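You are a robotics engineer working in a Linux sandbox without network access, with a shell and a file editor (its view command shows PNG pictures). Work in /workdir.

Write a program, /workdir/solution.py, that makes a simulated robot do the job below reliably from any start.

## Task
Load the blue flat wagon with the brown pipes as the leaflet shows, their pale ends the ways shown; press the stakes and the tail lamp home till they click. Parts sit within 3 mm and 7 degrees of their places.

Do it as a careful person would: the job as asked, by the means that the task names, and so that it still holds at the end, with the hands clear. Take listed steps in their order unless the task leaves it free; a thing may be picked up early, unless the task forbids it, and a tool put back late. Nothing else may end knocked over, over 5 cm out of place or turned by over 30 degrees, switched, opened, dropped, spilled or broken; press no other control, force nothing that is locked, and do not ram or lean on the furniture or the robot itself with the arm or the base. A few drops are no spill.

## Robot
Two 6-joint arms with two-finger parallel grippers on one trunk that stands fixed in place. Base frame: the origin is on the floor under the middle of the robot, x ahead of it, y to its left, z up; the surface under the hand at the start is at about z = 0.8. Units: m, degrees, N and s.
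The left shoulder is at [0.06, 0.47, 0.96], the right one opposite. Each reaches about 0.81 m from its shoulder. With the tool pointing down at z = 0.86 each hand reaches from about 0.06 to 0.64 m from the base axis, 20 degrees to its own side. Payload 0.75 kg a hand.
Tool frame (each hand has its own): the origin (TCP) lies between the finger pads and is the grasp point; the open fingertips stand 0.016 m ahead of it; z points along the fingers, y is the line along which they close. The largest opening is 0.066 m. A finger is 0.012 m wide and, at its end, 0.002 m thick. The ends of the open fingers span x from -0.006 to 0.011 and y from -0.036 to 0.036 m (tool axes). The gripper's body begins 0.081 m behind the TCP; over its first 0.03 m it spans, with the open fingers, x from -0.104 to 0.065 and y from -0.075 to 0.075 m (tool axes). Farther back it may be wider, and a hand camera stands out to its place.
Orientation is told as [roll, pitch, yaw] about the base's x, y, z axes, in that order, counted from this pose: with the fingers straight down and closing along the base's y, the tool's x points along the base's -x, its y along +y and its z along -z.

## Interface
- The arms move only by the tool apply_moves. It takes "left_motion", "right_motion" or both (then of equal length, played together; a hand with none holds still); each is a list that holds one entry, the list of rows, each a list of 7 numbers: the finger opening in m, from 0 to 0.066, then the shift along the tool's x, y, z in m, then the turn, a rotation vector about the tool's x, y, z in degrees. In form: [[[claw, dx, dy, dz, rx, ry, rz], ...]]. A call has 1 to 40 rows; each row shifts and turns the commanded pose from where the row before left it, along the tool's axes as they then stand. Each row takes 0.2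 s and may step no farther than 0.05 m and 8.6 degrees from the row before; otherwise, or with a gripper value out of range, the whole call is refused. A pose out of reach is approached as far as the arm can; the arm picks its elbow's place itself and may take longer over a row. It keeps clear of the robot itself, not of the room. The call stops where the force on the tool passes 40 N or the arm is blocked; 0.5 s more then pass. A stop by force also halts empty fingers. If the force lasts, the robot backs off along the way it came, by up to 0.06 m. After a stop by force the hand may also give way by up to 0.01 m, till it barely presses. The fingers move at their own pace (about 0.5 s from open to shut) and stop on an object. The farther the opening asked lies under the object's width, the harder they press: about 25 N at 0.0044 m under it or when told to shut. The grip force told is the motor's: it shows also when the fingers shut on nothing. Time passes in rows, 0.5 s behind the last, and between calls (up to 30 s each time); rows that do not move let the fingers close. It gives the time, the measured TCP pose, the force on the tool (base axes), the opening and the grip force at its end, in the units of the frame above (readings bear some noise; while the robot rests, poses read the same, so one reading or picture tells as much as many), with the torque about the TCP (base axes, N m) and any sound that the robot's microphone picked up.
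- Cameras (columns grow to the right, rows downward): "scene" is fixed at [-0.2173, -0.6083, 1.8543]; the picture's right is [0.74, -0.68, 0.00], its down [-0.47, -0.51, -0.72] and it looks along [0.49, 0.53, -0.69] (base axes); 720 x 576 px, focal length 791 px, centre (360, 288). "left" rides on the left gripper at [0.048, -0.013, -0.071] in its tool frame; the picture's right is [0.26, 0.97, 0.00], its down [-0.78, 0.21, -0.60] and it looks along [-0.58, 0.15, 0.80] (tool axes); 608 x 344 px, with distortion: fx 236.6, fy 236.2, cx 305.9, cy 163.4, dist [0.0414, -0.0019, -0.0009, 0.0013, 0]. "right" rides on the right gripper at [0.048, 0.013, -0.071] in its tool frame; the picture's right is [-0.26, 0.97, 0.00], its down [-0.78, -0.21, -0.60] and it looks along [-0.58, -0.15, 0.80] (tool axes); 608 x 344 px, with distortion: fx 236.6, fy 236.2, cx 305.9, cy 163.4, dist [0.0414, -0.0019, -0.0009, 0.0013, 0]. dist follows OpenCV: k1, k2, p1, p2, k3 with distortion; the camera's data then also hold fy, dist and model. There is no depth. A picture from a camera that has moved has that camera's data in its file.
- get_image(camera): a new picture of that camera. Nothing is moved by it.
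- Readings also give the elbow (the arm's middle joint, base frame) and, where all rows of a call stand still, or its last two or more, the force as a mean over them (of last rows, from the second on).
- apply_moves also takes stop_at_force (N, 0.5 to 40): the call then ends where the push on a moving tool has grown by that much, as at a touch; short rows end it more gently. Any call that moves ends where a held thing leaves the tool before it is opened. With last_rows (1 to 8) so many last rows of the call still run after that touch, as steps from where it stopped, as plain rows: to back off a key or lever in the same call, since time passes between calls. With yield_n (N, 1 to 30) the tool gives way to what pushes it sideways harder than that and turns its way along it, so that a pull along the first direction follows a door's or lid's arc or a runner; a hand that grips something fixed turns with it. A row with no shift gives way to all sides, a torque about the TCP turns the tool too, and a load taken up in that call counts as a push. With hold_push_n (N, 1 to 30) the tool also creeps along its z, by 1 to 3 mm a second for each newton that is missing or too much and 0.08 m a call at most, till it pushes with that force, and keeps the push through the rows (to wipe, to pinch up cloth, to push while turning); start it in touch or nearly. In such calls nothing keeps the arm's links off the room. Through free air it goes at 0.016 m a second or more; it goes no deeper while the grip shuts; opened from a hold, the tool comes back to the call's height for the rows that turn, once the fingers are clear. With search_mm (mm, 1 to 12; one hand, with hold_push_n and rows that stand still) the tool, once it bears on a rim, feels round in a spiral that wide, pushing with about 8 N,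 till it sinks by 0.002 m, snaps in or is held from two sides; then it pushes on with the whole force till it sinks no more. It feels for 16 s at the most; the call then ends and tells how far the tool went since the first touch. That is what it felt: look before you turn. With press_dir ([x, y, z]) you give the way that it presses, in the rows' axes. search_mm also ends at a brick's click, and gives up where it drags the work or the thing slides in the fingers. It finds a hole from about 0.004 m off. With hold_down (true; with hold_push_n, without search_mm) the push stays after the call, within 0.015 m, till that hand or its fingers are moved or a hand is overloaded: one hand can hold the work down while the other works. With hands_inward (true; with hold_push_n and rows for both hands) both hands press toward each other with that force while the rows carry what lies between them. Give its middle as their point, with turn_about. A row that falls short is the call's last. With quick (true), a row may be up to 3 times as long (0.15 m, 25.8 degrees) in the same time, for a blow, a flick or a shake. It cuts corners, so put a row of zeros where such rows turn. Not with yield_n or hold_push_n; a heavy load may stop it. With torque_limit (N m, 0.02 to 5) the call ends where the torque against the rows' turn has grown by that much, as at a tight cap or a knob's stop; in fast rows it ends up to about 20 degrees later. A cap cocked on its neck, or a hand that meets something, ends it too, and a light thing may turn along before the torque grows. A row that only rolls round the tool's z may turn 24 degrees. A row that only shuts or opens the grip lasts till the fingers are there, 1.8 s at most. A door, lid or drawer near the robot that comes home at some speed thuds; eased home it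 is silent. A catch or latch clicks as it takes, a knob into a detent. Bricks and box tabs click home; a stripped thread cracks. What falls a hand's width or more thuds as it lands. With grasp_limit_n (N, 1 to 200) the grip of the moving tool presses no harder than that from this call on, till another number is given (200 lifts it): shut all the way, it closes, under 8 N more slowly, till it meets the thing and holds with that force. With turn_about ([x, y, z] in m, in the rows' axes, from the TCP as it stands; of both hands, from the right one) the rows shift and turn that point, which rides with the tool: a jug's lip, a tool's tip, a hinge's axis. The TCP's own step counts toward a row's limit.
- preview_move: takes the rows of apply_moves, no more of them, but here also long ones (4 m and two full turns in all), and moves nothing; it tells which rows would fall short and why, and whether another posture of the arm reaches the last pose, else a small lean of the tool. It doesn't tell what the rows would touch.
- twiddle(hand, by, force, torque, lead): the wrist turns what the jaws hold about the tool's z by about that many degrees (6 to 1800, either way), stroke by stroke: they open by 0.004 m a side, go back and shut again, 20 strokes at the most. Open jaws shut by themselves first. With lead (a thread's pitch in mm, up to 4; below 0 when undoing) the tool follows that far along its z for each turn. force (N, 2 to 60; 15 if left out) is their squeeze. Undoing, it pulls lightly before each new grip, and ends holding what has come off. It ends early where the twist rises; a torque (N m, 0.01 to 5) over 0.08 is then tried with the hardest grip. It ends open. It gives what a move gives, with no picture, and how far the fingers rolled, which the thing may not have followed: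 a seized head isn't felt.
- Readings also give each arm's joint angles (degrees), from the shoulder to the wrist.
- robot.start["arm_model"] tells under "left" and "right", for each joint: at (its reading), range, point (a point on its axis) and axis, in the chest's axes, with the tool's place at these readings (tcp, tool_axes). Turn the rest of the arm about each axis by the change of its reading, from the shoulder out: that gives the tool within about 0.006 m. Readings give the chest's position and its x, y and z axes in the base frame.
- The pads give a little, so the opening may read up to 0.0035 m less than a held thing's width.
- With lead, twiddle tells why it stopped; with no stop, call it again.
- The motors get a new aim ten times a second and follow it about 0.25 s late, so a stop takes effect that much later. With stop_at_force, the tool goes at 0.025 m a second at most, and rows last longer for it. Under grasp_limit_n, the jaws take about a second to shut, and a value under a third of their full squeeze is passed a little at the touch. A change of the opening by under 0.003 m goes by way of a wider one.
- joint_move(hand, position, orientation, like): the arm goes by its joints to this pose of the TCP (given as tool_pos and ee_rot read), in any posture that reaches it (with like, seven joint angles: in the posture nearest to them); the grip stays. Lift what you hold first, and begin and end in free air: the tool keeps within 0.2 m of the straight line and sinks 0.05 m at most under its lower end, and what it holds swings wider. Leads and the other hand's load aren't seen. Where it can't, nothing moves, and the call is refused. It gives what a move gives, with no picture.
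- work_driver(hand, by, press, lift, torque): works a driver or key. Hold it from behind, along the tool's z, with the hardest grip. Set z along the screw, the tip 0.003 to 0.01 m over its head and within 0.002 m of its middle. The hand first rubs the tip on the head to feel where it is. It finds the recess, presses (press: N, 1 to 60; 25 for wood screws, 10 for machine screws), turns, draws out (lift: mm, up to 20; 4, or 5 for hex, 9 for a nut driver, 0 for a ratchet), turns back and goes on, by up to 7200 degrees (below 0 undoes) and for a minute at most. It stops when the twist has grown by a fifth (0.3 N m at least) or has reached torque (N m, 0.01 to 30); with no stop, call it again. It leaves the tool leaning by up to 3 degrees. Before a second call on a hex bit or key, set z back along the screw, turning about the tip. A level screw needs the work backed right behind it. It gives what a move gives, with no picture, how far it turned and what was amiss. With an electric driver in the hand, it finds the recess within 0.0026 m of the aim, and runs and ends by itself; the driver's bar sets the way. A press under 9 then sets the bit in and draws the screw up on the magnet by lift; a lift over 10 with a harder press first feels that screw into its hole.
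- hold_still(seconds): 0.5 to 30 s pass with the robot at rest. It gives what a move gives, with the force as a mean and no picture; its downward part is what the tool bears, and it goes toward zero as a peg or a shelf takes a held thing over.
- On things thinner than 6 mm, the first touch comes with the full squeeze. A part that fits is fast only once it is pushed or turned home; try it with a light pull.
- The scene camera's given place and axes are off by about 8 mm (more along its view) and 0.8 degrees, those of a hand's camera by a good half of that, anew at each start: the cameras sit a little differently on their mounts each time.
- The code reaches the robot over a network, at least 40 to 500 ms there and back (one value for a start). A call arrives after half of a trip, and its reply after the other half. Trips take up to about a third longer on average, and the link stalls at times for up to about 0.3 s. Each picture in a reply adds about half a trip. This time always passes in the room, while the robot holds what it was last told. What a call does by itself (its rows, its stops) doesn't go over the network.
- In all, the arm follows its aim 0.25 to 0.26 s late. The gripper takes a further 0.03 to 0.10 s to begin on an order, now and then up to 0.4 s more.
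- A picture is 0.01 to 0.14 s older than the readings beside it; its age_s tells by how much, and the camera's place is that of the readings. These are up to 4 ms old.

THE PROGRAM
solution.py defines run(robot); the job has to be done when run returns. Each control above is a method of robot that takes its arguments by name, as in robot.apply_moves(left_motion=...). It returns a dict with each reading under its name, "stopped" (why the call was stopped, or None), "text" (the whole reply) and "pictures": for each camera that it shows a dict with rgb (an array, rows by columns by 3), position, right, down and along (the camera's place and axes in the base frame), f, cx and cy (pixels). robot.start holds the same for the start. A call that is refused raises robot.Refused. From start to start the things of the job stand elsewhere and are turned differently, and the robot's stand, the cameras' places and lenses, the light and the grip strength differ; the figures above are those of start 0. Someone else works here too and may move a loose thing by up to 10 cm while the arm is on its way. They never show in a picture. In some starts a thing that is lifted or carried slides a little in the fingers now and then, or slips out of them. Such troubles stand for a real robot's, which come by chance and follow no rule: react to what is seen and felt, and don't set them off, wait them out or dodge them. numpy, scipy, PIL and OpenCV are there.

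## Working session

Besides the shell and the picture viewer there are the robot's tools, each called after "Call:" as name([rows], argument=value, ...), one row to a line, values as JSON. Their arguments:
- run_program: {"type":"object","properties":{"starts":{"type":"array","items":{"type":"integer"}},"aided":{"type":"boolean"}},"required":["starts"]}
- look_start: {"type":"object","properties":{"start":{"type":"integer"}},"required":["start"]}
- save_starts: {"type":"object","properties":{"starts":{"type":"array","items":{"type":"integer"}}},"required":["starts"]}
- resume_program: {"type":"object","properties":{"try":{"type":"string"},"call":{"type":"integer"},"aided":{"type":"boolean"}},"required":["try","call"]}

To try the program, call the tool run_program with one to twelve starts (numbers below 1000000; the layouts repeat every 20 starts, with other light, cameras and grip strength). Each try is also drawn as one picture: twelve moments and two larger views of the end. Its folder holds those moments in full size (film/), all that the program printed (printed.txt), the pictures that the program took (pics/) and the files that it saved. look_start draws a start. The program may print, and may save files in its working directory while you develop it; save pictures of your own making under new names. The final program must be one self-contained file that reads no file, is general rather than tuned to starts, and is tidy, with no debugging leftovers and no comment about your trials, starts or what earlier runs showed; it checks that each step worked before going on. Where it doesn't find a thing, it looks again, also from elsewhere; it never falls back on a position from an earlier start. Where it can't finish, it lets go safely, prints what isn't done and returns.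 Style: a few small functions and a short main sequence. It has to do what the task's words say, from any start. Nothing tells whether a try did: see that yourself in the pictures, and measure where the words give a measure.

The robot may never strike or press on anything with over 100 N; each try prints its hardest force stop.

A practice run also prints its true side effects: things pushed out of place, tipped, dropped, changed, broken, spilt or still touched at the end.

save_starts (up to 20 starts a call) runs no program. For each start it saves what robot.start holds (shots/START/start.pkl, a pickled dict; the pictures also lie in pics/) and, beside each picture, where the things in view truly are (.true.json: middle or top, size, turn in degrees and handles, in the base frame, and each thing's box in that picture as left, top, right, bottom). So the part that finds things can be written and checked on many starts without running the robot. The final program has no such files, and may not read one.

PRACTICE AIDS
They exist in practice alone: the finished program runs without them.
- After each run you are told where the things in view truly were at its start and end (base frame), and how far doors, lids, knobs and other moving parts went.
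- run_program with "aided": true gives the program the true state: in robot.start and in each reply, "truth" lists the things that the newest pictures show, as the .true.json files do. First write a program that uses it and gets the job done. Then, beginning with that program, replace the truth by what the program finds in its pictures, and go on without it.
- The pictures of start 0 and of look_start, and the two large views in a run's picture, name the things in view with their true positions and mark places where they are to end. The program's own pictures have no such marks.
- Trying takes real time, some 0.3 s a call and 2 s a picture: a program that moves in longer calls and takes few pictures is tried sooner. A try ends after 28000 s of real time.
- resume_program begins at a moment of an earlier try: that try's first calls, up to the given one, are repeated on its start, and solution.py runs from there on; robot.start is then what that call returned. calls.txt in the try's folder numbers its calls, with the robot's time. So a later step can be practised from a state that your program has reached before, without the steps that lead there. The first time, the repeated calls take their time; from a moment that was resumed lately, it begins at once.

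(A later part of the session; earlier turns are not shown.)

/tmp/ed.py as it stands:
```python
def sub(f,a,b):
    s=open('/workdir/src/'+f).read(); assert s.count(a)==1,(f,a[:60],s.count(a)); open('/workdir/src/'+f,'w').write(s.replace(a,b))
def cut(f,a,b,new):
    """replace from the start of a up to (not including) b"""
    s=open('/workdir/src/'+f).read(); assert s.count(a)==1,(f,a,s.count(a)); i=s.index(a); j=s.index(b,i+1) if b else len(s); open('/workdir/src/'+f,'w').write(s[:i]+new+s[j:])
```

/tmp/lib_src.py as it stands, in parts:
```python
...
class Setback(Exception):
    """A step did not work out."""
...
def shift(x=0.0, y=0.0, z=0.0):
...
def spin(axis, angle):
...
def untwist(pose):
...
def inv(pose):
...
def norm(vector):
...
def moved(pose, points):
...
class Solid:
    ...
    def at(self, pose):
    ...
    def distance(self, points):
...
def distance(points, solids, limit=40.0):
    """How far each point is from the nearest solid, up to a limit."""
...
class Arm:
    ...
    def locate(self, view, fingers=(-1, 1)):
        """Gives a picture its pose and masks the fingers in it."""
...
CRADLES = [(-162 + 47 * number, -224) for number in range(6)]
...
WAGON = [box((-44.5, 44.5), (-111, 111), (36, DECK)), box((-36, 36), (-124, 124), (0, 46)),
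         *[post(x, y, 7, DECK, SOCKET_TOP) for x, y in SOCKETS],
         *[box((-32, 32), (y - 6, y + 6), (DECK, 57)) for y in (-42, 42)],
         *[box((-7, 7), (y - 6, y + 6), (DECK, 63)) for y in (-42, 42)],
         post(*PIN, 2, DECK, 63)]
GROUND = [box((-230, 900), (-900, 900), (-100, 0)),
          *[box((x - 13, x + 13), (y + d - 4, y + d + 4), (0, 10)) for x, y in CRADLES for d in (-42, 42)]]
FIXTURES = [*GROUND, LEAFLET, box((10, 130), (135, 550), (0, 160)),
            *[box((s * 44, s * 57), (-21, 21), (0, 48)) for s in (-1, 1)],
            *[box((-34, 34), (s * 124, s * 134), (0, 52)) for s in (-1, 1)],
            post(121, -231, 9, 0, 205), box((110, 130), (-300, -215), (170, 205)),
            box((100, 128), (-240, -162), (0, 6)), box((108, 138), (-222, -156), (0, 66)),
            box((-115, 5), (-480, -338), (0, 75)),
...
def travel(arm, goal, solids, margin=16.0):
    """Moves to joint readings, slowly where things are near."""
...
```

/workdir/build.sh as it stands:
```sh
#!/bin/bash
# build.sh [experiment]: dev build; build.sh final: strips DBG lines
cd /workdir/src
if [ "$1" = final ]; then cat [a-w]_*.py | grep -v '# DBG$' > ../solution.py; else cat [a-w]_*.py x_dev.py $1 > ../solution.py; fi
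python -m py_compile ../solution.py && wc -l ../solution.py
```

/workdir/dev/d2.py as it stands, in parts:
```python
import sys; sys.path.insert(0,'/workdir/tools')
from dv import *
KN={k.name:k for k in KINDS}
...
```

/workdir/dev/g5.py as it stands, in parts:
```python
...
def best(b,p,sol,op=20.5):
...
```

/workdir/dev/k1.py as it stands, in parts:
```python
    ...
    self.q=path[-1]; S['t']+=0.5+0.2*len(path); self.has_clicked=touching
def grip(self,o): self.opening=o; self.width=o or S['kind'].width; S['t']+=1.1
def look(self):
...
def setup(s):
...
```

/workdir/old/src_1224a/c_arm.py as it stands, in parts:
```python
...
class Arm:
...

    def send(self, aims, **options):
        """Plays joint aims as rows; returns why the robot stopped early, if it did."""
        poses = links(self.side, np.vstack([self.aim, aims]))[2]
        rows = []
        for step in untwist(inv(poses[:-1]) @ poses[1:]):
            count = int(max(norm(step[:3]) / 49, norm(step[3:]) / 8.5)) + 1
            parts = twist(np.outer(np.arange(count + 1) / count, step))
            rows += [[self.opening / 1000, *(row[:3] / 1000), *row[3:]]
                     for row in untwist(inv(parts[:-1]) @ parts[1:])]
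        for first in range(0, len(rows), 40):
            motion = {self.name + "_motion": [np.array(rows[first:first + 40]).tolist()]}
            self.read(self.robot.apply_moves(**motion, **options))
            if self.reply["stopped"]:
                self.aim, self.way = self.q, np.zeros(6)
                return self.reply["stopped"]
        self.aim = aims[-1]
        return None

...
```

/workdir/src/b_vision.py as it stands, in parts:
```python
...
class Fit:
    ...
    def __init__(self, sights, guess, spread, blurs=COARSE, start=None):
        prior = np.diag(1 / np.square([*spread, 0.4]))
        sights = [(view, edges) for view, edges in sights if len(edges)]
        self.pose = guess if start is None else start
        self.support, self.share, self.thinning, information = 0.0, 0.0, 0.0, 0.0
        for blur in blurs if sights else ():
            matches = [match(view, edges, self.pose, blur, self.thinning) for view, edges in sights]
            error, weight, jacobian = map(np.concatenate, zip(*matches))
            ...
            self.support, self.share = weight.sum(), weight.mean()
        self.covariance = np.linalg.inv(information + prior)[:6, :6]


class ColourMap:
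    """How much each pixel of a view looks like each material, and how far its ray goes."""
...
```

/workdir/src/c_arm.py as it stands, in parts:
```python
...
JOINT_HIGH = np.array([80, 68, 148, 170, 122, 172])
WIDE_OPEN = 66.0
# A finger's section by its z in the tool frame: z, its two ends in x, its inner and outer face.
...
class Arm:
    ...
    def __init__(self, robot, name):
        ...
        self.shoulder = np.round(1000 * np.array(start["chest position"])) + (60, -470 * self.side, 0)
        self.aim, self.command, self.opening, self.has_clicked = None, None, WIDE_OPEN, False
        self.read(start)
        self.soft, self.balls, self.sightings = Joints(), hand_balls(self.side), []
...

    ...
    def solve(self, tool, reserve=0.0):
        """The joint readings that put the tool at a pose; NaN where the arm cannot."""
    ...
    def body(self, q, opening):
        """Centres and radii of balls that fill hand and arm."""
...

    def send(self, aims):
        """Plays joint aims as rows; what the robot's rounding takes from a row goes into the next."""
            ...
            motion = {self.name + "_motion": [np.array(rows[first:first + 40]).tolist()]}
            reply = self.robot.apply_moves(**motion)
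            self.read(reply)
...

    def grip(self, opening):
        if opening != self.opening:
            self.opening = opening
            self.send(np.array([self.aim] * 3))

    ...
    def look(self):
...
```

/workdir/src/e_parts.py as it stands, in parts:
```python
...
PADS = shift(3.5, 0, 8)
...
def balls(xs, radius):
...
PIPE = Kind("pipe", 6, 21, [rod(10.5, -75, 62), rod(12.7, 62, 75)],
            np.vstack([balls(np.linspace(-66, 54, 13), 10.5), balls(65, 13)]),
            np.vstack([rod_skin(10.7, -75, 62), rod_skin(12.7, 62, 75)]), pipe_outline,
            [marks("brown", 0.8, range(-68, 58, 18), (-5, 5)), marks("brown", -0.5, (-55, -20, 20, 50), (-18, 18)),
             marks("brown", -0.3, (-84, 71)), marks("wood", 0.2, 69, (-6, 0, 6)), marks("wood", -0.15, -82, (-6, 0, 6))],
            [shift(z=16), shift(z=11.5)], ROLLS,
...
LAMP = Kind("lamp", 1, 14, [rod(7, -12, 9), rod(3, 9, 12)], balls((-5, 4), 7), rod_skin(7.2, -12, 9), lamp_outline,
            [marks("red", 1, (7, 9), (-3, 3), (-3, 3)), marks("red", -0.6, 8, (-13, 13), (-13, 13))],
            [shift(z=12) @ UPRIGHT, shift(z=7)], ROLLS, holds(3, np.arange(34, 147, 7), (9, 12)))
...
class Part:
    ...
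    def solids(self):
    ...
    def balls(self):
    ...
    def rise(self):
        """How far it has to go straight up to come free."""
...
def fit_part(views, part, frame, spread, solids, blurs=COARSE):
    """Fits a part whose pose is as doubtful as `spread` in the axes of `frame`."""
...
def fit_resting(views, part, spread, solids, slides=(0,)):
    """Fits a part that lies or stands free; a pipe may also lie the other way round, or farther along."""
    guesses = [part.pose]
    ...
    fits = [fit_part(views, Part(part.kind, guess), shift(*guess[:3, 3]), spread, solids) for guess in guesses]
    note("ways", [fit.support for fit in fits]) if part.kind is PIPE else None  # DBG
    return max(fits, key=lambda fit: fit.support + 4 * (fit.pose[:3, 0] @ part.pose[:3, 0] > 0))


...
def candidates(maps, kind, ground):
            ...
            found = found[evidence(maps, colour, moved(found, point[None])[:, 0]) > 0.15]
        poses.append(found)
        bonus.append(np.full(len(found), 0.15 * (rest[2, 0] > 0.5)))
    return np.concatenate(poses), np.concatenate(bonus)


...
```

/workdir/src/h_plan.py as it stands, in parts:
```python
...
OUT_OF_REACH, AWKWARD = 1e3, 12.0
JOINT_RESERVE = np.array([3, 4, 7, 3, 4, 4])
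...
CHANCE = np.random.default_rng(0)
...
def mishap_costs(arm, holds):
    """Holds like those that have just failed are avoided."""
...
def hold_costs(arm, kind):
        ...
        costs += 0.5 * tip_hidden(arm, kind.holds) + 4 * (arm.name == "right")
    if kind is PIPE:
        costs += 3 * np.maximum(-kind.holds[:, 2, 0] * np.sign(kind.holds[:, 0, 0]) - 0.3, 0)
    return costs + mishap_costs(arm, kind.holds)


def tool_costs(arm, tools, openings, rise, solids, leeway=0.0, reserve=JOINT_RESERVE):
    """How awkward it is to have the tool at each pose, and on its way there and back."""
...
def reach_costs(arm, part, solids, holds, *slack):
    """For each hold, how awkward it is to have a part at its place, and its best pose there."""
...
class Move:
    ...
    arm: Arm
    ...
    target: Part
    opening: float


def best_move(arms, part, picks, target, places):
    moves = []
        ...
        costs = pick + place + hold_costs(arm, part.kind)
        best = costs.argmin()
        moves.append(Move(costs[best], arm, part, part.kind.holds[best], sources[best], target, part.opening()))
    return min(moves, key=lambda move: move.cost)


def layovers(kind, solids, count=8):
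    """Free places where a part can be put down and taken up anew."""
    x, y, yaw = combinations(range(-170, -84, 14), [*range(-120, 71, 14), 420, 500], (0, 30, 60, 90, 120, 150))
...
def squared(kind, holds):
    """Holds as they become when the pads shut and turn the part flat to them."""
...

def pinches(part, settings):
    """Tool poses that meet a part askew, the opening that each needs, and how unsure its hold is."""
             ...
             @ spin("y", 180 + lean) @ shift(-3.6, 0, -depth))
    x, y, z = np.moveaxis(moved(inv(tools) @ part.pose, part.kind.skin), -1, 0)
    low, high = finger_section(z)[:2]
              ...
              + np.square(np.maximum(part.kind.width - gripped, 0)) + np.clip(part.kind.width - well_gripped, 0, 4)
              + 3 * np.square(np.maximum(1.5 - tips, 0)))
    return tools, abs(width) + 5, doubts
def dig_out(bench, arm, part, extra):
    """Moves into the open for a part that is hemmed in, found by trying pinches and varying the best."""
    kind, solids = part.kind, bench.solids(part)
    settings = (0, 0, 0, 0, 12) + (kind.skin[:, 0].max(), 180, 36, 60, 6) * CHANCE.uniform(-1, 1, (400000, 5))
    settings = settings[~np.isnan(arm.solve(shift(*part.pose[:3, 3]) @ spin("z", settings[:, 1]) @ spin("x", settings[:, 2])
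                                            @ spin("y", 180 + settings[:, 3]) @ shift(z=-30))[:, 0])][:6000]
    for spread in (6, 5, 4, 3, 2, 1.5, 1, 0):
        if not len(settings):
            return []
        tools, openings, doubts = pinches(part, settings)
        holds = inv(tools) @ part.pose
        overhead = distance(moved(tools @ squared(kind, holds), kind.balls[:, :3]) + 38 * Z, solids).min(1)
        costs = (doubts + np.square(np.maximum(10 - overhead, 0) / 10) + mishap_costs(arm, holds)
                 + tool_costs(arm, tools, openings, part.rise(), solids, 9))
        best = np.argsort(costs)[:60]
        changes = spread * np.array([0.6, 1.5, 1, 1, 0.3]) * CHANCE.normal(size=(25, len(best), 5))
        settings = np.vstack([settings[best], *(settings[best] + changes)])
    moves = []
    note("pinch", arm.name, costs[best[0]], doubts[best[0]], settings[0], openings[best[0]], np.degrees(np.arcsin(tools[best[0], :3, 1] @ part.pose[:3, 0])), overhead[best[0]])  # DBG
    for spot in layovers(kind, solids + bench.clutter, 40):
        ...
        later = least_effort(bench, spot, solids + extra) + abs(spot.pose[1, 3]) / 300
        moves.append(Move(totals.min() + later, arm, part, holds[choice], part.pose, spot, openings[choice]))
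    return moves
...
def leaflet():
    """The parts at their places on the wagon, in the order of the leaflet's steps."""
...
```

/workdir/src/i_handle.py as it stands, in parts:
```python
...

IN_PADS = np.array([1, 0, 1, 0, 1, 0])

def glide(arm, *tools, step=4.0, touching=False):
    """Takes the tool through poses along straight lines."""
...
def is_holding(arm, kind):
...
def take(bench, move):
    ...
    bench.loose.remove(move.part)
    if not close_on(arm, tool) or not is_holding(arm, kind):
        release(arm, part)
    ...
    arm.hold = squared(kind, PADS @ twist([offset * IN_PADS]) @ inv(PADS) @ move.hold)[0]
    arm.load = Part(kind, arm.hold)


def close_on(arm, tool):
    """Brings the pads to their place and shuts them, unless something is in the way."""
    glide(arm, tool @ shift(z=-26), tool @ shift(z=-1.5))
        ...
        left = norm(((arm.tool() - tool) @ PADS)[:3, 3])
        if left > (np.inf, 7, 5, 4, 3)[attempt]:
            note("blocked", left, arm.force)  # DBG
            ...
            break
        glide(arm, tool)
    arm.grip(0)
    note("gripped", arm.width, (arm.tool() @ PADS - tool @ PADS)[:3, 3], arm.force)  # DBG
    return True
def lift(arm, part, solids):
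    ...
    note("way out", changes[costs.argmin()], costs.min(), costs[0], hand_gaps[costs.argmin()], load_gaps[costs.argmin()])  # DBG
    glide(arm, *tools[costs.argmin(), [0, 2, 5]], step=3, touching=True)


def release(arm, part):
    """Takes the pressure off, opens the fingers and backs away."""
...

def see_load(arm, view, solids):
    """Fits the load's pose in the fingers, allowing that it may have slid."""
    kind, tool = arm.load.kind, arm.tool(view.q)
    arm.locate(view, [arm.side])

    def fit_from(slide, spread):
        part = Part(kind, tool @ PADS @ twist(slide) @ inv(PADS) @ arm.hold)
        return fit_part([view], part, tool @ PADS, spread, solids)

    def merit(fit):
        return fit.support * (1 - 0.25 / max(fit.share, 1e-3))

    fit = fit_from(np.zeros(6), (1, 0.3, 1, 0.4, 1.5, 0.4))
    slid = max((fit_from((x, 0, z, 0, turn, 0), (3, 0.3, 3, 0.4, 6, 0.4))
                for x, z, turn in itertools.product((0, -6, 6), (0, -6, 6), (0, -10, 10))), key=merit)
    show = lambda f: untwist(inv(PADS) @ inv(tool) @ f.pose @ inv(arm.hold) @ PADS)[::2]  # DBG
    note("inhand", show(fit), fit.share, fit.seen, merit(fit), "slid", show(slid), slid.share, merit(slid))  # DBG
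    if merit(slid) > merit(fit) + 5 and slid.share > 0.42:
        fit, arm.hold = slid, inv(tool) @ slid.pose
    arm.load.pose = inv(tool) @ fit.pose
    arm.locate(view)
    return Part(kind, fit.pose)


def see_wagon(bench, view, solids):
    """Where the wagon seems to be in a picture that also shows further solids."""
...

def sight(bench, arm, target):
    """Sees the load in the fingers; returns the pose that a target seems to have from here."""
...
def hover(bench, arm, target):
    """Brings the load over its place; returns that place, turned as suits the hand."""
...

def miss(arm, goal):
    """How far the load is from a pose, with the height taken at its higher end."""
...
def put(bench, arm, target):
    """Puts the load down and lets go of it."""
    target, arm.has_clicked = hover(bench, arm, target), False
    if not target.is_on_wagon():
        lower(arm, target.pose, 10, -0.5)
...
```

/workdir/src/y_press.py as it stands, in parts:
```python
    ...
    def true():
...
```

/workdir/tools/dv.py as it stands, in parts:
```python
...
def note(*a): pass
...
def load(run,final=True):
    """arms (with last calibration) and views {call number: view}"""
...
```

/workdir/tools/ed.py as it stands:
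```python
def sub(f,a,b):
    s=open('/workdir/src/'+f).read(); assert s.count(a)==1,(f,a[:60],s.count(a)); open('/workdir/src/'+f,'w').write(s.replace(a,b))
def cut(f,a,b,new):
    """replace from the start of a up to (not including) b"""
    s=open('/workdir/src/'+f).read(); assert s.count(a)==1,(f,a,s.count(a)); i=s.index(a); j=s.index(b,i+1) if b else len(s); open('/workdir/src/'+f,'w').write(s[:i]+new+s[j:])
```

View /tmp/a.png

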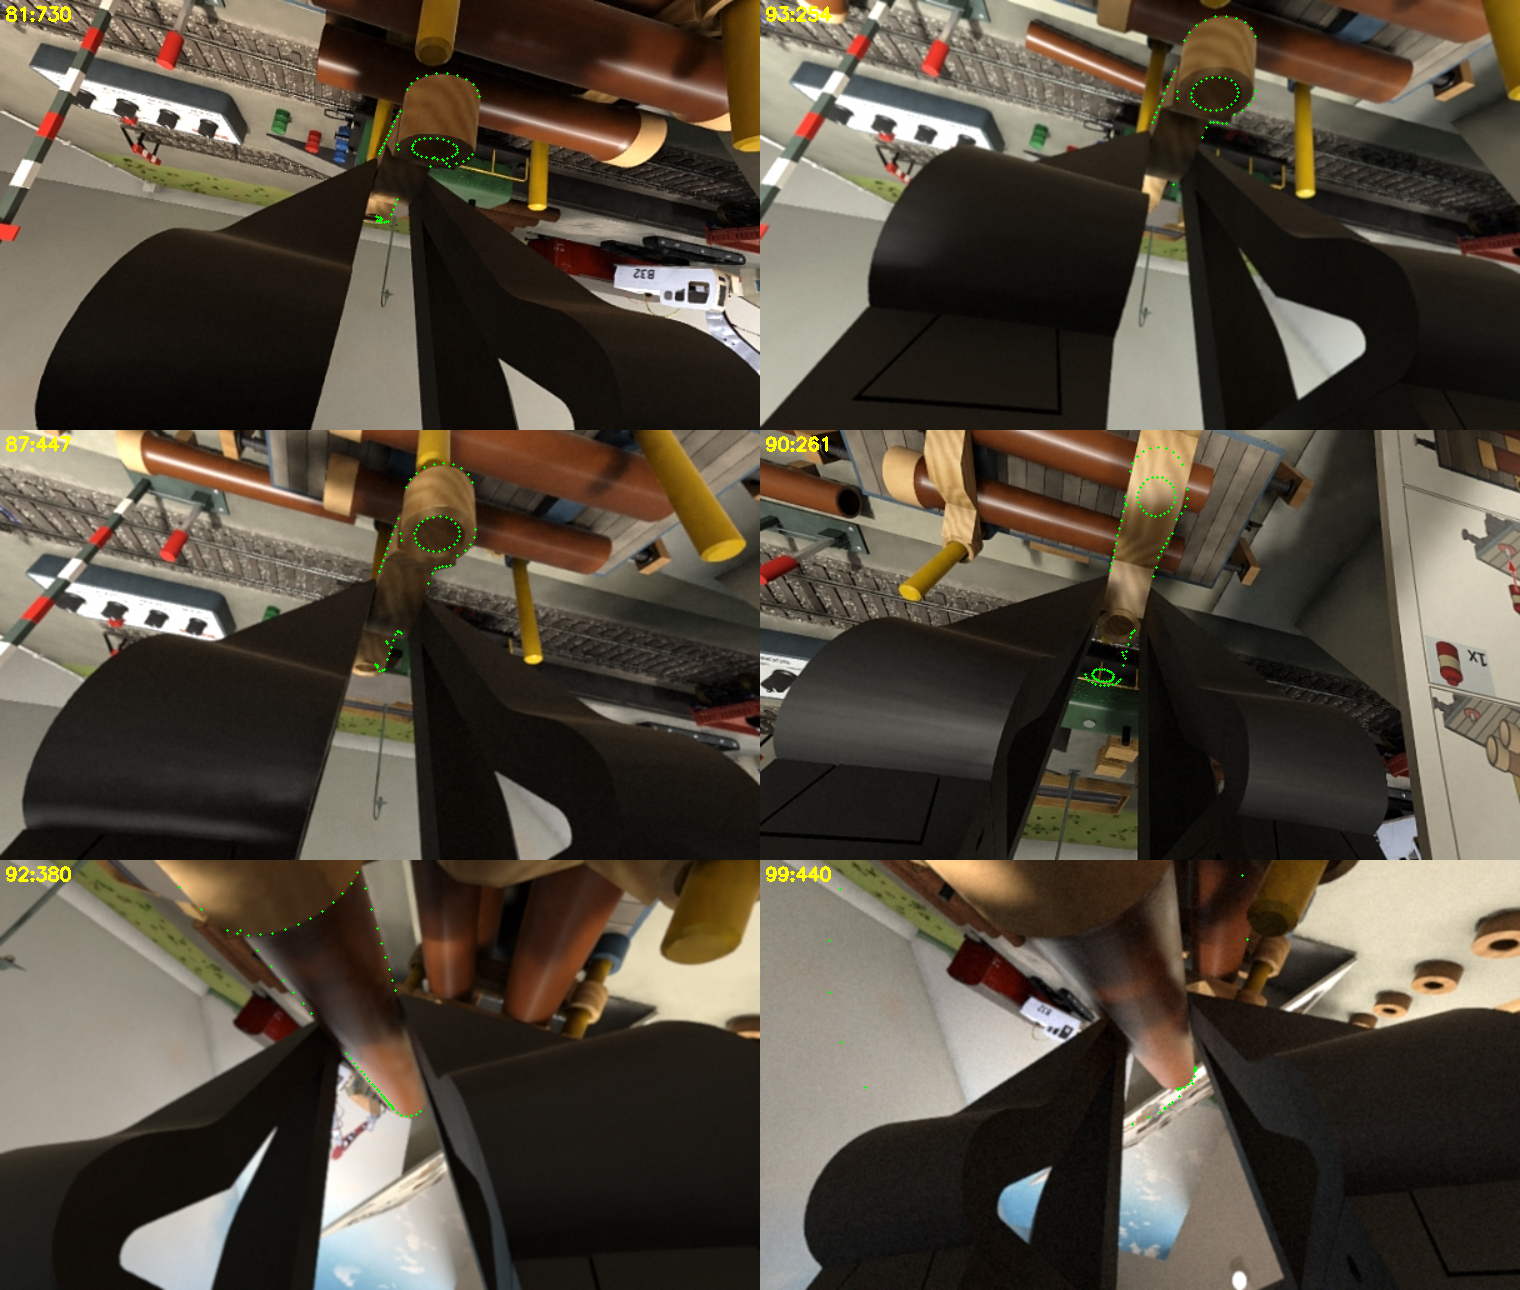

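```bash
cd /workdir && python - <<'E'
import sys; sys.path.insert(0,'/workdir/tools')
from ed import *
sub('b_vision.py','''        self.covariance = np.linalg.inv(information + prior)[:6, :6]
''','''        self.covariance = np.linalg.inv(information + prior)[:6, :6]
        # Edges that show count for a pose, those that fail to show count against it.
        self.merit = self.support - 0.3 * sum(len(edges) for _, edges in sights)
''')
sub('e_parts.py','''    note("ways", [fit.support for fit in fits]) if part.kind is PIPE else None  # DBG
    return max(fits, key=lambda fit: fit.support + 4 * (fit.pose[:3, 0] @ part.pose[:3, 0] > 0))''','''    return max(fits, key=lambda fit: fit.merit + 3 * (fit.pose[:3, 0] @ part.pose[:3, 0] > 0))''')
cut('i_handle.py','def see_load(','def see_wagon(','''def see_load(arm, view, solids):
    """Fits the load's pose in the fingers, allowing that it may have slid."""
    kind, tool = arm.load.kind, arm.tool(view.q)
    arm.locate(view, [arm.side])

    def fit_from(along, across, turn, spread):
        pose = tool @ PADS @ spin("y", turn) @ inv(PADS) @ arm.hold @ shift(along, 0, across)
        return fit_part([view], Part(kind, pose), tool @ PADS, spread, solids)

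    fit = fit_from(0, 0, 0, (1, 0.3, 1, 0.4, 0.4 if kind is LAMP else 1.5, 0.4))
    slides = list(itertools.product((0, -7, 7), (0, -6, 6), (0, -10, 10)))
    if fit.share < 0.45:
        slides += itertools.product((-39, -31, -23, -15, 15, 23, 31, 39), [0], (0, -10, 10))
    slid = max((fit_from(*slide, (3, 0.3, 3, 0.4, 6, 0.4)) for slide in slides), key=lambda fit: fit.merit + fit.support)
    show = lambda f: untwist(inv(PADS) @ inv(tool) @ f.pose @ inv(arm.hold) @ PADS)[::2]  # DBG
    note("inhand", show(fit), fit.share, fit.support, fit.merit, "slid", show(slid), slid.share, slid.support, slid.merit)  # DBG
    if min(slid.merit - fit.merit, slid.support - fit.support) > 6 and slid.share > 0.36:
        fit, arm.hold = slid, inv(tool) @ slid.pose
    arm.load.pose = inv(tool) @ fit.pose
    arm.locate(view)
    return Part(kind, fit.pose)


''')
E
./build.sh; grep -n "def load" -A16 tools/dv.py; cat > dev/m3.py <<'E'
import sys,glob,pickle; sys.path.insert(0,'/workdir/tools'); sys.path.insert(0,'/workdir/dev')
from d2 import *
import dv; S={}
def nt(k,*a):
    if k=='inhand': S['r']=a
dv.__dict__['note']=nt
out=[]; rng=np.random.default_rng(0)
for d in sorted(glob.glob('/workdir/runs/026_*'))[int(sys.argv[1])::2]:
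    run=d.split('/')[-1]; s=int(run[-2:]); A,V,N=load(run); last=None; first=False
    for r in N:
        if r[0]=='plan': first,name=True,r[2]
        if r[0] in('before','inspect','inhand'): last=r[0]
        if r[0]=='overlay' and last=='inhand' and first:
            first=False; v=V[r[1]]; arm=A[name]; kind=KN[r[2]]; true=inv(v.pose0@inv(arm.mount))@r[3]
            for trial in range(2):
                ch=np.array([rng.choice([rng.uniform(-8,8),rng.uniform(-30,30)]) if kind is not LAMP else rng.uniform(-4,4),rng.uniform(-3,3),rng.uniform(-10,10)])*trial
                arm.hold=PADS@spin('y',ch[2])@inv(PADS)@true@shift(ch[0],0,ch[1]); arm.load=Part(kind,arm.hold); see_load(arm,v,FIXTURES+WAGON)
                e=norm(moved(arm.load.pose,kind.balls[[0,-1],:3])-moved(true,kind.balls[[0,-1],:3])).max()
                out.append((kind.name,trial,s,r[1],e,ch,S['r']))
pickle.dump(out,open('/tmp/m3_%s.pkl'%sys.argv[1],'wb'))
E
time (python dev/m3.py 0 & python dev/m3.py 1; wait); cat > dev/m4.py <<'E'
import pickle,numpy as np
o=pickle.load(open('/tmp/m3_0.pkl','rb'))+pickle.load(open('/tmp/m3_1.pkl','rb'))
for k in ('stake','pipe','saddle','lamp'):
    v=[r for r in o if r[0]==k and r[1]==0]; g=sorted(v,key=lambda r:-min(r[6][8]-r[6][3],r[6][7]-r[6][2]))[:4]
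    print(k,'unslid: top gains',' '.join('%d:%d %.1f e%.0f sh%.2f|'%(r[2],r[3],min(r[6][8]-r[6][3],r[6][7]-r[6][2]),r[4],r[6][6]) for r in g))
    v=[r for r in o if r[0]==k and r[1]==1]; e=np.array([r[4] for r in v]); print('   slid: n',len(v),'err<2',(e<2).sum(),'<4',(e<4).sum(),'bad',' '.join('%.0f(%s %.2f>%.2f)'%(r[4],np.round(r[5]).astype(int),r[6][1],r[6][6]) for r in sorted(v,key=lambda r:-r[4])[:7]))
E
python dev/m4.py
```

```text
1720 ../solution.py
19:def load(run,final=True):
20-    """arms (with last calibration) and views {call number: view}"""
21-    s=int(run.split('start')[1]); A={h:Arm(Stub(s),h) for h in('left','right')}; V={}; N=notes(run)
22-    for r in N:
23-        if r[0]=='calibrated': A[r[1]].errors=r[2]
24-        if r[0]=='mount': A[r[1]].mount=r[2]
25-        if r[0]=='view':
26-            v=mkview(r[2]); v.arm=r[1]; V[v.n]=v; v.pose0=v.pose
27-    for v in V.values():
28-        A[v.arm].locate(v)
29-        if not final: v.pose=v.pose0
30-    return A,V,N
31-def dots(v,pts,im=None,k=2,col=(0,255,0),r=1):
32-    if im is None: im=cv2.resize(v.rgb[:,:,::-1],None,fx=k,fy=k,interpolation=cv2.INTER_CUBIC)
33-    for u in v.project(np.reshape(pts,(-1,3))):
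34-        if abs(u).max()<3000: cv2.circle(im,tuple(((u+.5)*k-.5).round().astype(int).tolist()),r,col,-1)
35-    return im
stake unslid: top gains 93:150 2.7 e0 sh0.69| 82:88 2.5 e0 sh0.54| 90:91 2.2 e1 sh0.67| 93:133 2.0 e0 sh0.69|
   slid: n 48 err<2 18 <4 37 bad 37([ 7 -1 -5] 0.38>0.59) 18([-21  -2  -1] 0.51>0.69) 14([-26  -1  -1] 0.53>0.62) 14([-21   1   4] 0.47>0.67) 14([-19  -2   5] 0.52>0.62) 11([-12  -2   3] 0.75>0.75) 8([19  1  0] 0.48>0.59)
pipe unslid: top gains 87:424 4.6 e0 sh0.58| 80:548 3.1 e0 sh0.57| 99:191 2.4 e0 sh0.58| 94:188 2.4 e0 sh0.56|
   slid: n 66 err<2 21 <4 37 bad 37([-29  -2  -7] 0.15>0.42) 27([26 -2  5] 0.34>0.46) 16([15 -2 -1] 0.52>0.55) 15([-16   2  -9] 0.54>0.59) 15([15 -2  4] 0.61>0.61) 13([13  0  7] 0.30>0.38) 13([14  0 10] 0.58>0.61)
saddle unslid: top gains 90:261 7.5 e31 sh0.48| 81:566 2.9 e2 sh0.29| 90:745 1.8 e0 sh0.59| 81:426 1.5 e1 sh0.50|
   slid: n 51 err<2 35 <4 44 bad 21([-19  -2   5] 0.16>0.31) 11([ 6  2 -7] 0.22>0.28) 11([ 5  2 10] 0.19>0.33) 9([-7 -2 -8] 0.21>0.34) 5([-5  1  9] 0.41>0.44) 5([-6  2  4] 0.47>0.51) 4([ 5 -1 -8] 0.32>0.33)
lamp unslid: top gains 88:509 3.4 e0 sh0.68| 94:415 2.8 e2 sh0.62| 82:491 2.4 e0 sh0.64| 92:448 2.3 e1 sh0.55|
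   slid: n 6 err<2 3 <4 5 bad 17([ -3   1 -10] 0.44>0.55) 3([ 2  0 10] 0.58>0.64) 2([-2  3 -7] 0.56>0.70) 1([-3  2  6] 0.53>0.57) 1([-3  2 -5] 0.51>0.62) 1([0 2 2] 0.59>0.63)
real	1m38.035s
user	3m6.329s
sys	0m1.272s
```

```bash
cd /workdir && python - <<'E'
import glob,numpy as np
for f in sorted(glob.glob('/workdir/runs/0[12][2368]_*/log.txt')):
    kind=None; prev=None; out=[]
    for l in open(f):
        w=l.replace('[',' ').replace(']',' ').split()
        if w[2]=='plan': kind,prev=w[3],None
        if w[2]=='inhand' and 'slid' in w and kind!='lamp':
            i=w.index('slid'); a=np.array(w[3:6],float); b=np.array(w[i+1:i+4],float); sa,sb=float(w[6]),float(w[i+4])
            if sb>sa+0.12 and sb>0.45 and not prev: out.append('%s %s %s %.2f>%.2f'%(w[0],kind,np.round(b).astype(int),sa,sb)); prev=1
    if out: print(f[14:-8],'; '.join(out))
E
```

```text
013_start20 1297 pipe [-5  1 -7] 0.30>0.46
013_start29 246 saddle [-1 -7 -8] 0.32>0.58
026_start81 107 stake [-6  0 -3] 0.45>0.60
026_start99 440 pipe [-8 -7  8] 0.15>0.46
```

```bash
cd /workdir && python - <<'E'
import sys; sys.path.insert(0,'/workdir/tools')
from ed import *
# pipe heights and free fit
sub('e_parts.py','''        poses.append(found)
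''','''        if kind is PIPE:
            cradled = (norm((found[:, None, :2, 3] - CRADLES) / (5, 35)).min(1) < 1) & (abs(found[:, 0, 0]) < 0.15)
            found = found[cradled == (rest is kind.rests[0])]
        poses.append(found)
''')
sub('e_parts.py','''    return max(fits, key=lambda fit: fit.merit + 3 * (fit.pose[:3, 0] @ part.pose[:3, 0] > 0))''','''    fit = max(fits, key=lambda fit: fit.merit + 3 * (fit.pose[:3, 0] @ part.pose[:3, 0] > 0))
    propped = fit_part(views, Part(part.kind, fit.pose), shift(*fit.pose[:3, 3]), (6, 6, 6, 5, 5, 5), solids)
    note("propped", part.kind.name, untwist(inv(fit.pose) @ propped.pose), propped.merit - fit.merit, propped.support - fit.support) if propped.merit > fit.merit + 3 else None  # DBG
    return propped if min(propped.merit - fit.merit, propped.support - fit.support) > 6 else fit''')
sub('e_parts.py','''    """Fits a part that lies or stands free; a pipe may also lie the other way round, or farther along."""''','''    """Fits a part at rest, which may be propped up; a pipe may also lie the other way round, or farther along."""''')
# gentle grips
sub('c_arm.py','def send(self, aims):','def send(self, aims, **options):')
sub('c_arm.py','reply = self.robot.apply_moves(**motion)','reply = self.robot.apply_moves(**motion, **options)')
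sub('c_arm.py','''    def grip(self, opening):
        if opening != self.opening:
            self.opening = opening
            self.send(np.array([self.aim] * 3))''','''    def grip(self, opening, squeeze=FULL_SQUEEZE):
        if (opening, squeeze) != (self.opening, self.squeeze):
            options = {"grasp_limit_n": squeeze} if squeeze != self.squeeze else {}
            self.opening, self.squeeze = opening, squeeze
            self.send(np.array([self.aim] * 3), **options)''')
sub('c_arm.py','WIDE_OPEN = 66.0','WIDE_OPEN, FULL_SQUEEZE = 66.0, 200')
sub('c_arm.py','''        self.aim, self.command, self.opening, self.has_clicked = None, None, WIDE_OPEN, False
''','''        self.aim, self.command, self.has_clicked = None, None, False
        self.opening, self.squeeze = WIDE_OPEN, FULL_SQUEEZE
''')
sub('h_plan.py','''    opening: float

''','''    opening: float
    is_askew: bool = False

''')
sub('h_plan.py','part.pose, spot, openings[choice]))','part.pose, spot, openings[choice], True))')
sub('h_plan.py','3 * np.square(np.maximum(1.5 - tips, 0)))','4 * np.square(np.maximum(0.7 - tips, 0)))')
cut('h_plan.py','    kind, solids = part.kind, bench.solids(part)\n','        best = np.argsort(costs)[:60]','''    kind, solids = part.kind, bench.solids(part)
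    grazing = [GROUND[0].at(shift(z=-4)), *solids[1:]]
    settings = (0, 0, 0, 0, 13) + (kind.skin[:, 0].max(), 180, 36, 60, 5) * CHANCE.uniform(-1, 1, (600000, 5))
    tools = pinch_poses(part, settings)
    settings = settings[(abs(tools[:, :3, 1] @ part.pose[:3, 0]) < 0.7) & ~np.isnan(arm.solve(tools, JOINT_RESERVE)[:, 0])]
    settings = settings[np.argsort(pinches(part, settings[:20000])[2])[:6000]] if len(settings) else settings
    for spread in (6, 5, 4, 3, 2, 1.5, 1, 0):
        if not len(settings):
            return []
        tools, openings, doubts = pinches(part, settings)
        holds = inv(tools) @ part.pose
        overhead = distance(moved(tools @ squared(kind, holds), kind.balls[:, :3]) + 38 * Z, solids)
        costs = (doubts + np.maximum(9 - overhead, 0).sum(1) / 8 + mishap_costs(arm, holds)
                 + tool_costs(arm, tools, openings, part.rise(), grazing, 9))
''')
sub('h_plan.py','overhead[best[0]])  # DBG','overhead[best[0]].min())  # DBG')
cut('h_plan.py','def pinches(','    x, y, z = np.moveaxis(moved(inv(tools)','''def pinch_poses(part, settings):
    place, heading, roll, lean, depth = settings.T
    return (shift(*moved(part.pose, np.outer(place, X)).T) @ spin("z", heading) @ spin("x", roll)
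            @ spin("y", 180 + lean) @ shift(-3.6, 0, -depth))


def pinches(part, settings):
    """Tool poses that meet a part askew, the opening that each needs, and how unsure its hold is."""
    tools, roll = pinch_poses(part, settings), settings[:, 2]
''')
sub('i_handle.py','if not close_on(arm, tool) or not is_holding(arm, kind):','if not close_on(arm, tool, GENTLE if move.is_askew else FULL_SQUEEZE) or not is_holding(arm, kind):')
sub('i_handle.py','IN_PADS = np.array([1, 0, 1, 0, 1, 0])','IN_PADS, GENTLE = np.array([1, 0, 1, 0, 1, 0]), 6')
sub('i_handle.py','''    arm.load = Part(kind, arm.hold)

''','''    arm.load = Part(kind, arm.hold)
    if kind is PIPE:
        arm.grip(0)

''')
sub('i_handle.py','def close_on(arm, tool):','def close_on(arm, tool, squeeze):')
sub('i_handle.py','(np.inf, 7, 5, 4, 3)[attempt]','(np.inf, 8, 6, 5, 4)[attempt]')
sub('i_handle.py','''        glide(arm, tool)
    arm.grip(0)
''','''        glide(arm, tool, touching=left > 3)
    arm.grip(0, squeeze)
''')
sub('i_handle.py','''    glide(arm, *tools[costs.argmin(), [0, 2, 5]], step=3, touching=True)
''','''    best = costs.argmin()
    if load_gaps[best, 3:].min() < 1:
        glide(arm, shift(z=-7) @ tools[best, 2], step=3, touching=True)
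        release(arm, part)
        raise Setback(f"the {part.kind.name} could only be drawn aside")
    glide(arm, *tools[best, [0, 2, 5]], step=3, touching=True)
''')
# a slid load must still fit
cut('i_handle.py','def sight(','def miss(','''def fitting(bench, arm, target):
    """The target, turned as suits the way that the load sits in the fingers."""
    (cost,), (pose,) = reach_costs(arm, target, bench.solids(), arm.load.pose[None], 2.5, 0.4 * JOINT_RESERVE)
    if cost >= OUT_OF_REACH:
        raise Setback(f"the {target.kind.name} does not sit right in the fingers")
    return Part(target.kind, pose)


def sight(bench, arm, target):
    """Sees the load in the fingers; returns the pose that a target seems to have from here."""
    if not is_holding(arm, arm.load.kind):
        raise Setback(f"the {arm.load.kind.name} has slipped out of the fingers")
    view, hold = arm.look(), arm.hold
    held = see_load(arm, view, bench.solids())
    if arm.hold is not hold:
        fitting(bench, arm, target)
    wagon = see_wagon(bench, view, held.solids())
    note("overlay", view.number, held.kind.name, held.pose, wagon)  # DBG
    return wagon @ target.pose


''')
sub('i_handle.py','''    target, arm.has_clicked = hover(bench, arm, target), False
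''','''    target, arm.has_clicked = fitting(bench, arm, target), False
    travel(arm, arm.solve(shift(z=target.rise()) @ target.pose @ inv(arm.load.pose)), bench.solids())
''')
E
sed -i 's/def grip(self,o): /def grip(self,o,f=0): /' dev/k1.py; ./build.sh; cd dev; REP=2 python g6.py 13 & REP=2 python g6.py 0; wait; REP=2 python g6.py 6 & python g6.py 12; python g6.py 1; wait
cat > g7.py <<'E'
from k1 import *
import builtins; P=builtins.print
for s in (0,2,3,8,11,13,14,17):
    b=setup(s); st=leaflet(); b.loaded=st[:-1]; b.loose=[]; out=[]
    for a in b.arms:
        c,p=reach_costs(a,st[-1],b.solids(),LAMP.holds); i=c.argmin(); t=p[i]@inv(LAMP.holds[i]); q=a.solve(t); ce,r=a.body(q,20.)
        out.append('%s %.1f gap %.1f z%s'%(a.name[0],c[i],(distance(ce,[x for o in st[4:-1] for x in o.solids()],60.)-r).min(),t[:3,2].round(2)))
    P(s,*out)
E
python g7.py
```

```text
1744 ../solution.py
13 pip [ 93. -52.] l 15.6 d4.2 [  73 -127   29    2   17] o30 w-18 ov5 q3 35 F-60:-2.4@[38,42,57] R:2.5@[0,42,57] F15:4.1@[335,0,-50]
13 pip [ 93. -52.] r 10.9 d2.9 [-70 -90  23  42  15] o27 w14 ov21 q3 46 F-28:-2.0@[0,-129,26] R:-0.8@[121,-231,102] F15:1.7@[335,0,-50]
13 pip [ 93. -52.] l 14.9 d4.1 [  73 -126   29    1   17] o30 w-17 ov7 q3 35 F-60:-2.0@[38,42,57] R:3.7@[0,42,57] F15:4.2@[335,0,-50]
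13 pip [ 93. -52.] r 11.6 d4.4 [-69 -83  26  37  15] o29 w21 ov9 q3 40 F-28:-1.6@[0,-129,26] F15:0.4@[335,0,-50] R:0.5@[121,-231,102]
0 sad [76. 17.] l 9.7 d0.1 [-44 125   3  21  17] o20 w-7 ov5 q3 36 F-38:-1.7@[50,0,24] R:2.5@[195,20,55] F15:4.7@[335,0,-50]
0 sad [76. 17.] l 9.8 d0.2 [-44 125   3  21  17] o20 w-7 ov5 q3 36 F-38:-1.8@[50,0,24] R:2.8@[195,20,55] F15:4.8@[335,0,-50]
0 sad [ 52. -84.] r 27.3 d4.6 [-38 -77   8  34  18] o20 w11 ov-7 q3 42 R:-1.7@[121,-231,102] F-11:-1.5@[0,-129,26] F-11:-1.1@[26,-220,16]
0 sad [ 52. -84.] r 27.8 d5.8 [-42 -77   7  32  17] o20 w11 ov-7 q3 39 R:-0.8@[121,-231,102] F-11:-0.6@[26,-220,16] F-4:-0.2@[0,-129,26]
12 sad [  85. -101.] r 15.6 d9.5 [  8 172 -21  21  17] o26 w23 ov1 q3 34 F15:0.2@[335,0,-50] F-60:4.1@[0,-129,26] F-38:8.2@[0,0,44]
1 sad [ 86. -45.] l 8.8 d1.9 [ -39 -106   17  -10   15] o21 w-10 ov39 q3 34 F15:0.2@[335,0,-50] F-38:1.3@[50,0,24] R:1.8@[195,20,55]
6 sad [ 73. -78.] l 58.5 d18.9 [ -5 -13 -17 -20  17] o29 w38 ov-2 q3 34 F-49:-4.2@[0,0,44] C:-2.7@[0,-42,57] F-49:-2.4@[50,0,24]
6 sad [ 73. -78.] r 16.5 d11.0 [-42 110 -28 -10  16] o21 w14 ov21 q3 34 F15:-0.3@[335,0,-50] F-28:3.1@[73,-220,16] F-49:3.5@[0,-129,26]
6 sad [ 73. -78.] l 33.8 d9.3 [ -7 159  17  20  18] o26 w-31 ov-3 q3 34 F-28:-4.5@[0,0,44] F-49:-1.3@[50,0,24] F15:0.5@[335,0,-50]
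6 sad [ 73. -78.] r 16.6 d11.1 [-42 112 -29  -8  16] o21 w12 ov20 q3 34 F15:-0.2@[335,0,-50] F-28:3.0@[73,-220,16] F-60:3.2@[0,-129,26]
0 l 1000.0 gap 18.0 z[-0.83  0.   -0.56] r 0.6 gap 11.3 z[ 0.23  0.41 -0.88]
2 l 5.3 gap 8.0 z[ 0.76  0.34 -0.56] r 1.5 gap 11.5 z[ 0.5   0.56 -0.66]
3 l 4.9 gap 6.4 z[ 0.69  0.31 -0.66] r 0.4 gap 11.2 z[ 0.11  0.34 -0.93]
8 l 2.4 gap 4.5 z[ 0.61  0.27 -0.74] r 2.9 gap 12.9 z[ 0.41  0.72 -0.56]
11 l 1000.0 gap 18.0 z[-0.83  0.   -0.56] r 1.5 gap 11.5 z[ 0.5   0.56 -0.66]
13 l 1000.0 gap 18.0 z[-0.83  0.   -0.56] r 0.9 gap 10.2 z[ 0.38  0.43 -0.82]
14 l 2.1 gap 4.5 z[ 0.61  0.27 -0.74] r 0.6 gap 11.3 z[ 0.23  0.41 -0.88]
17 l 2.7 gap 6.4 z[ 0.69  0.31 -0.66] r 1.0 gap 10.2 z[ 0.38  0.43 -0.82]
```

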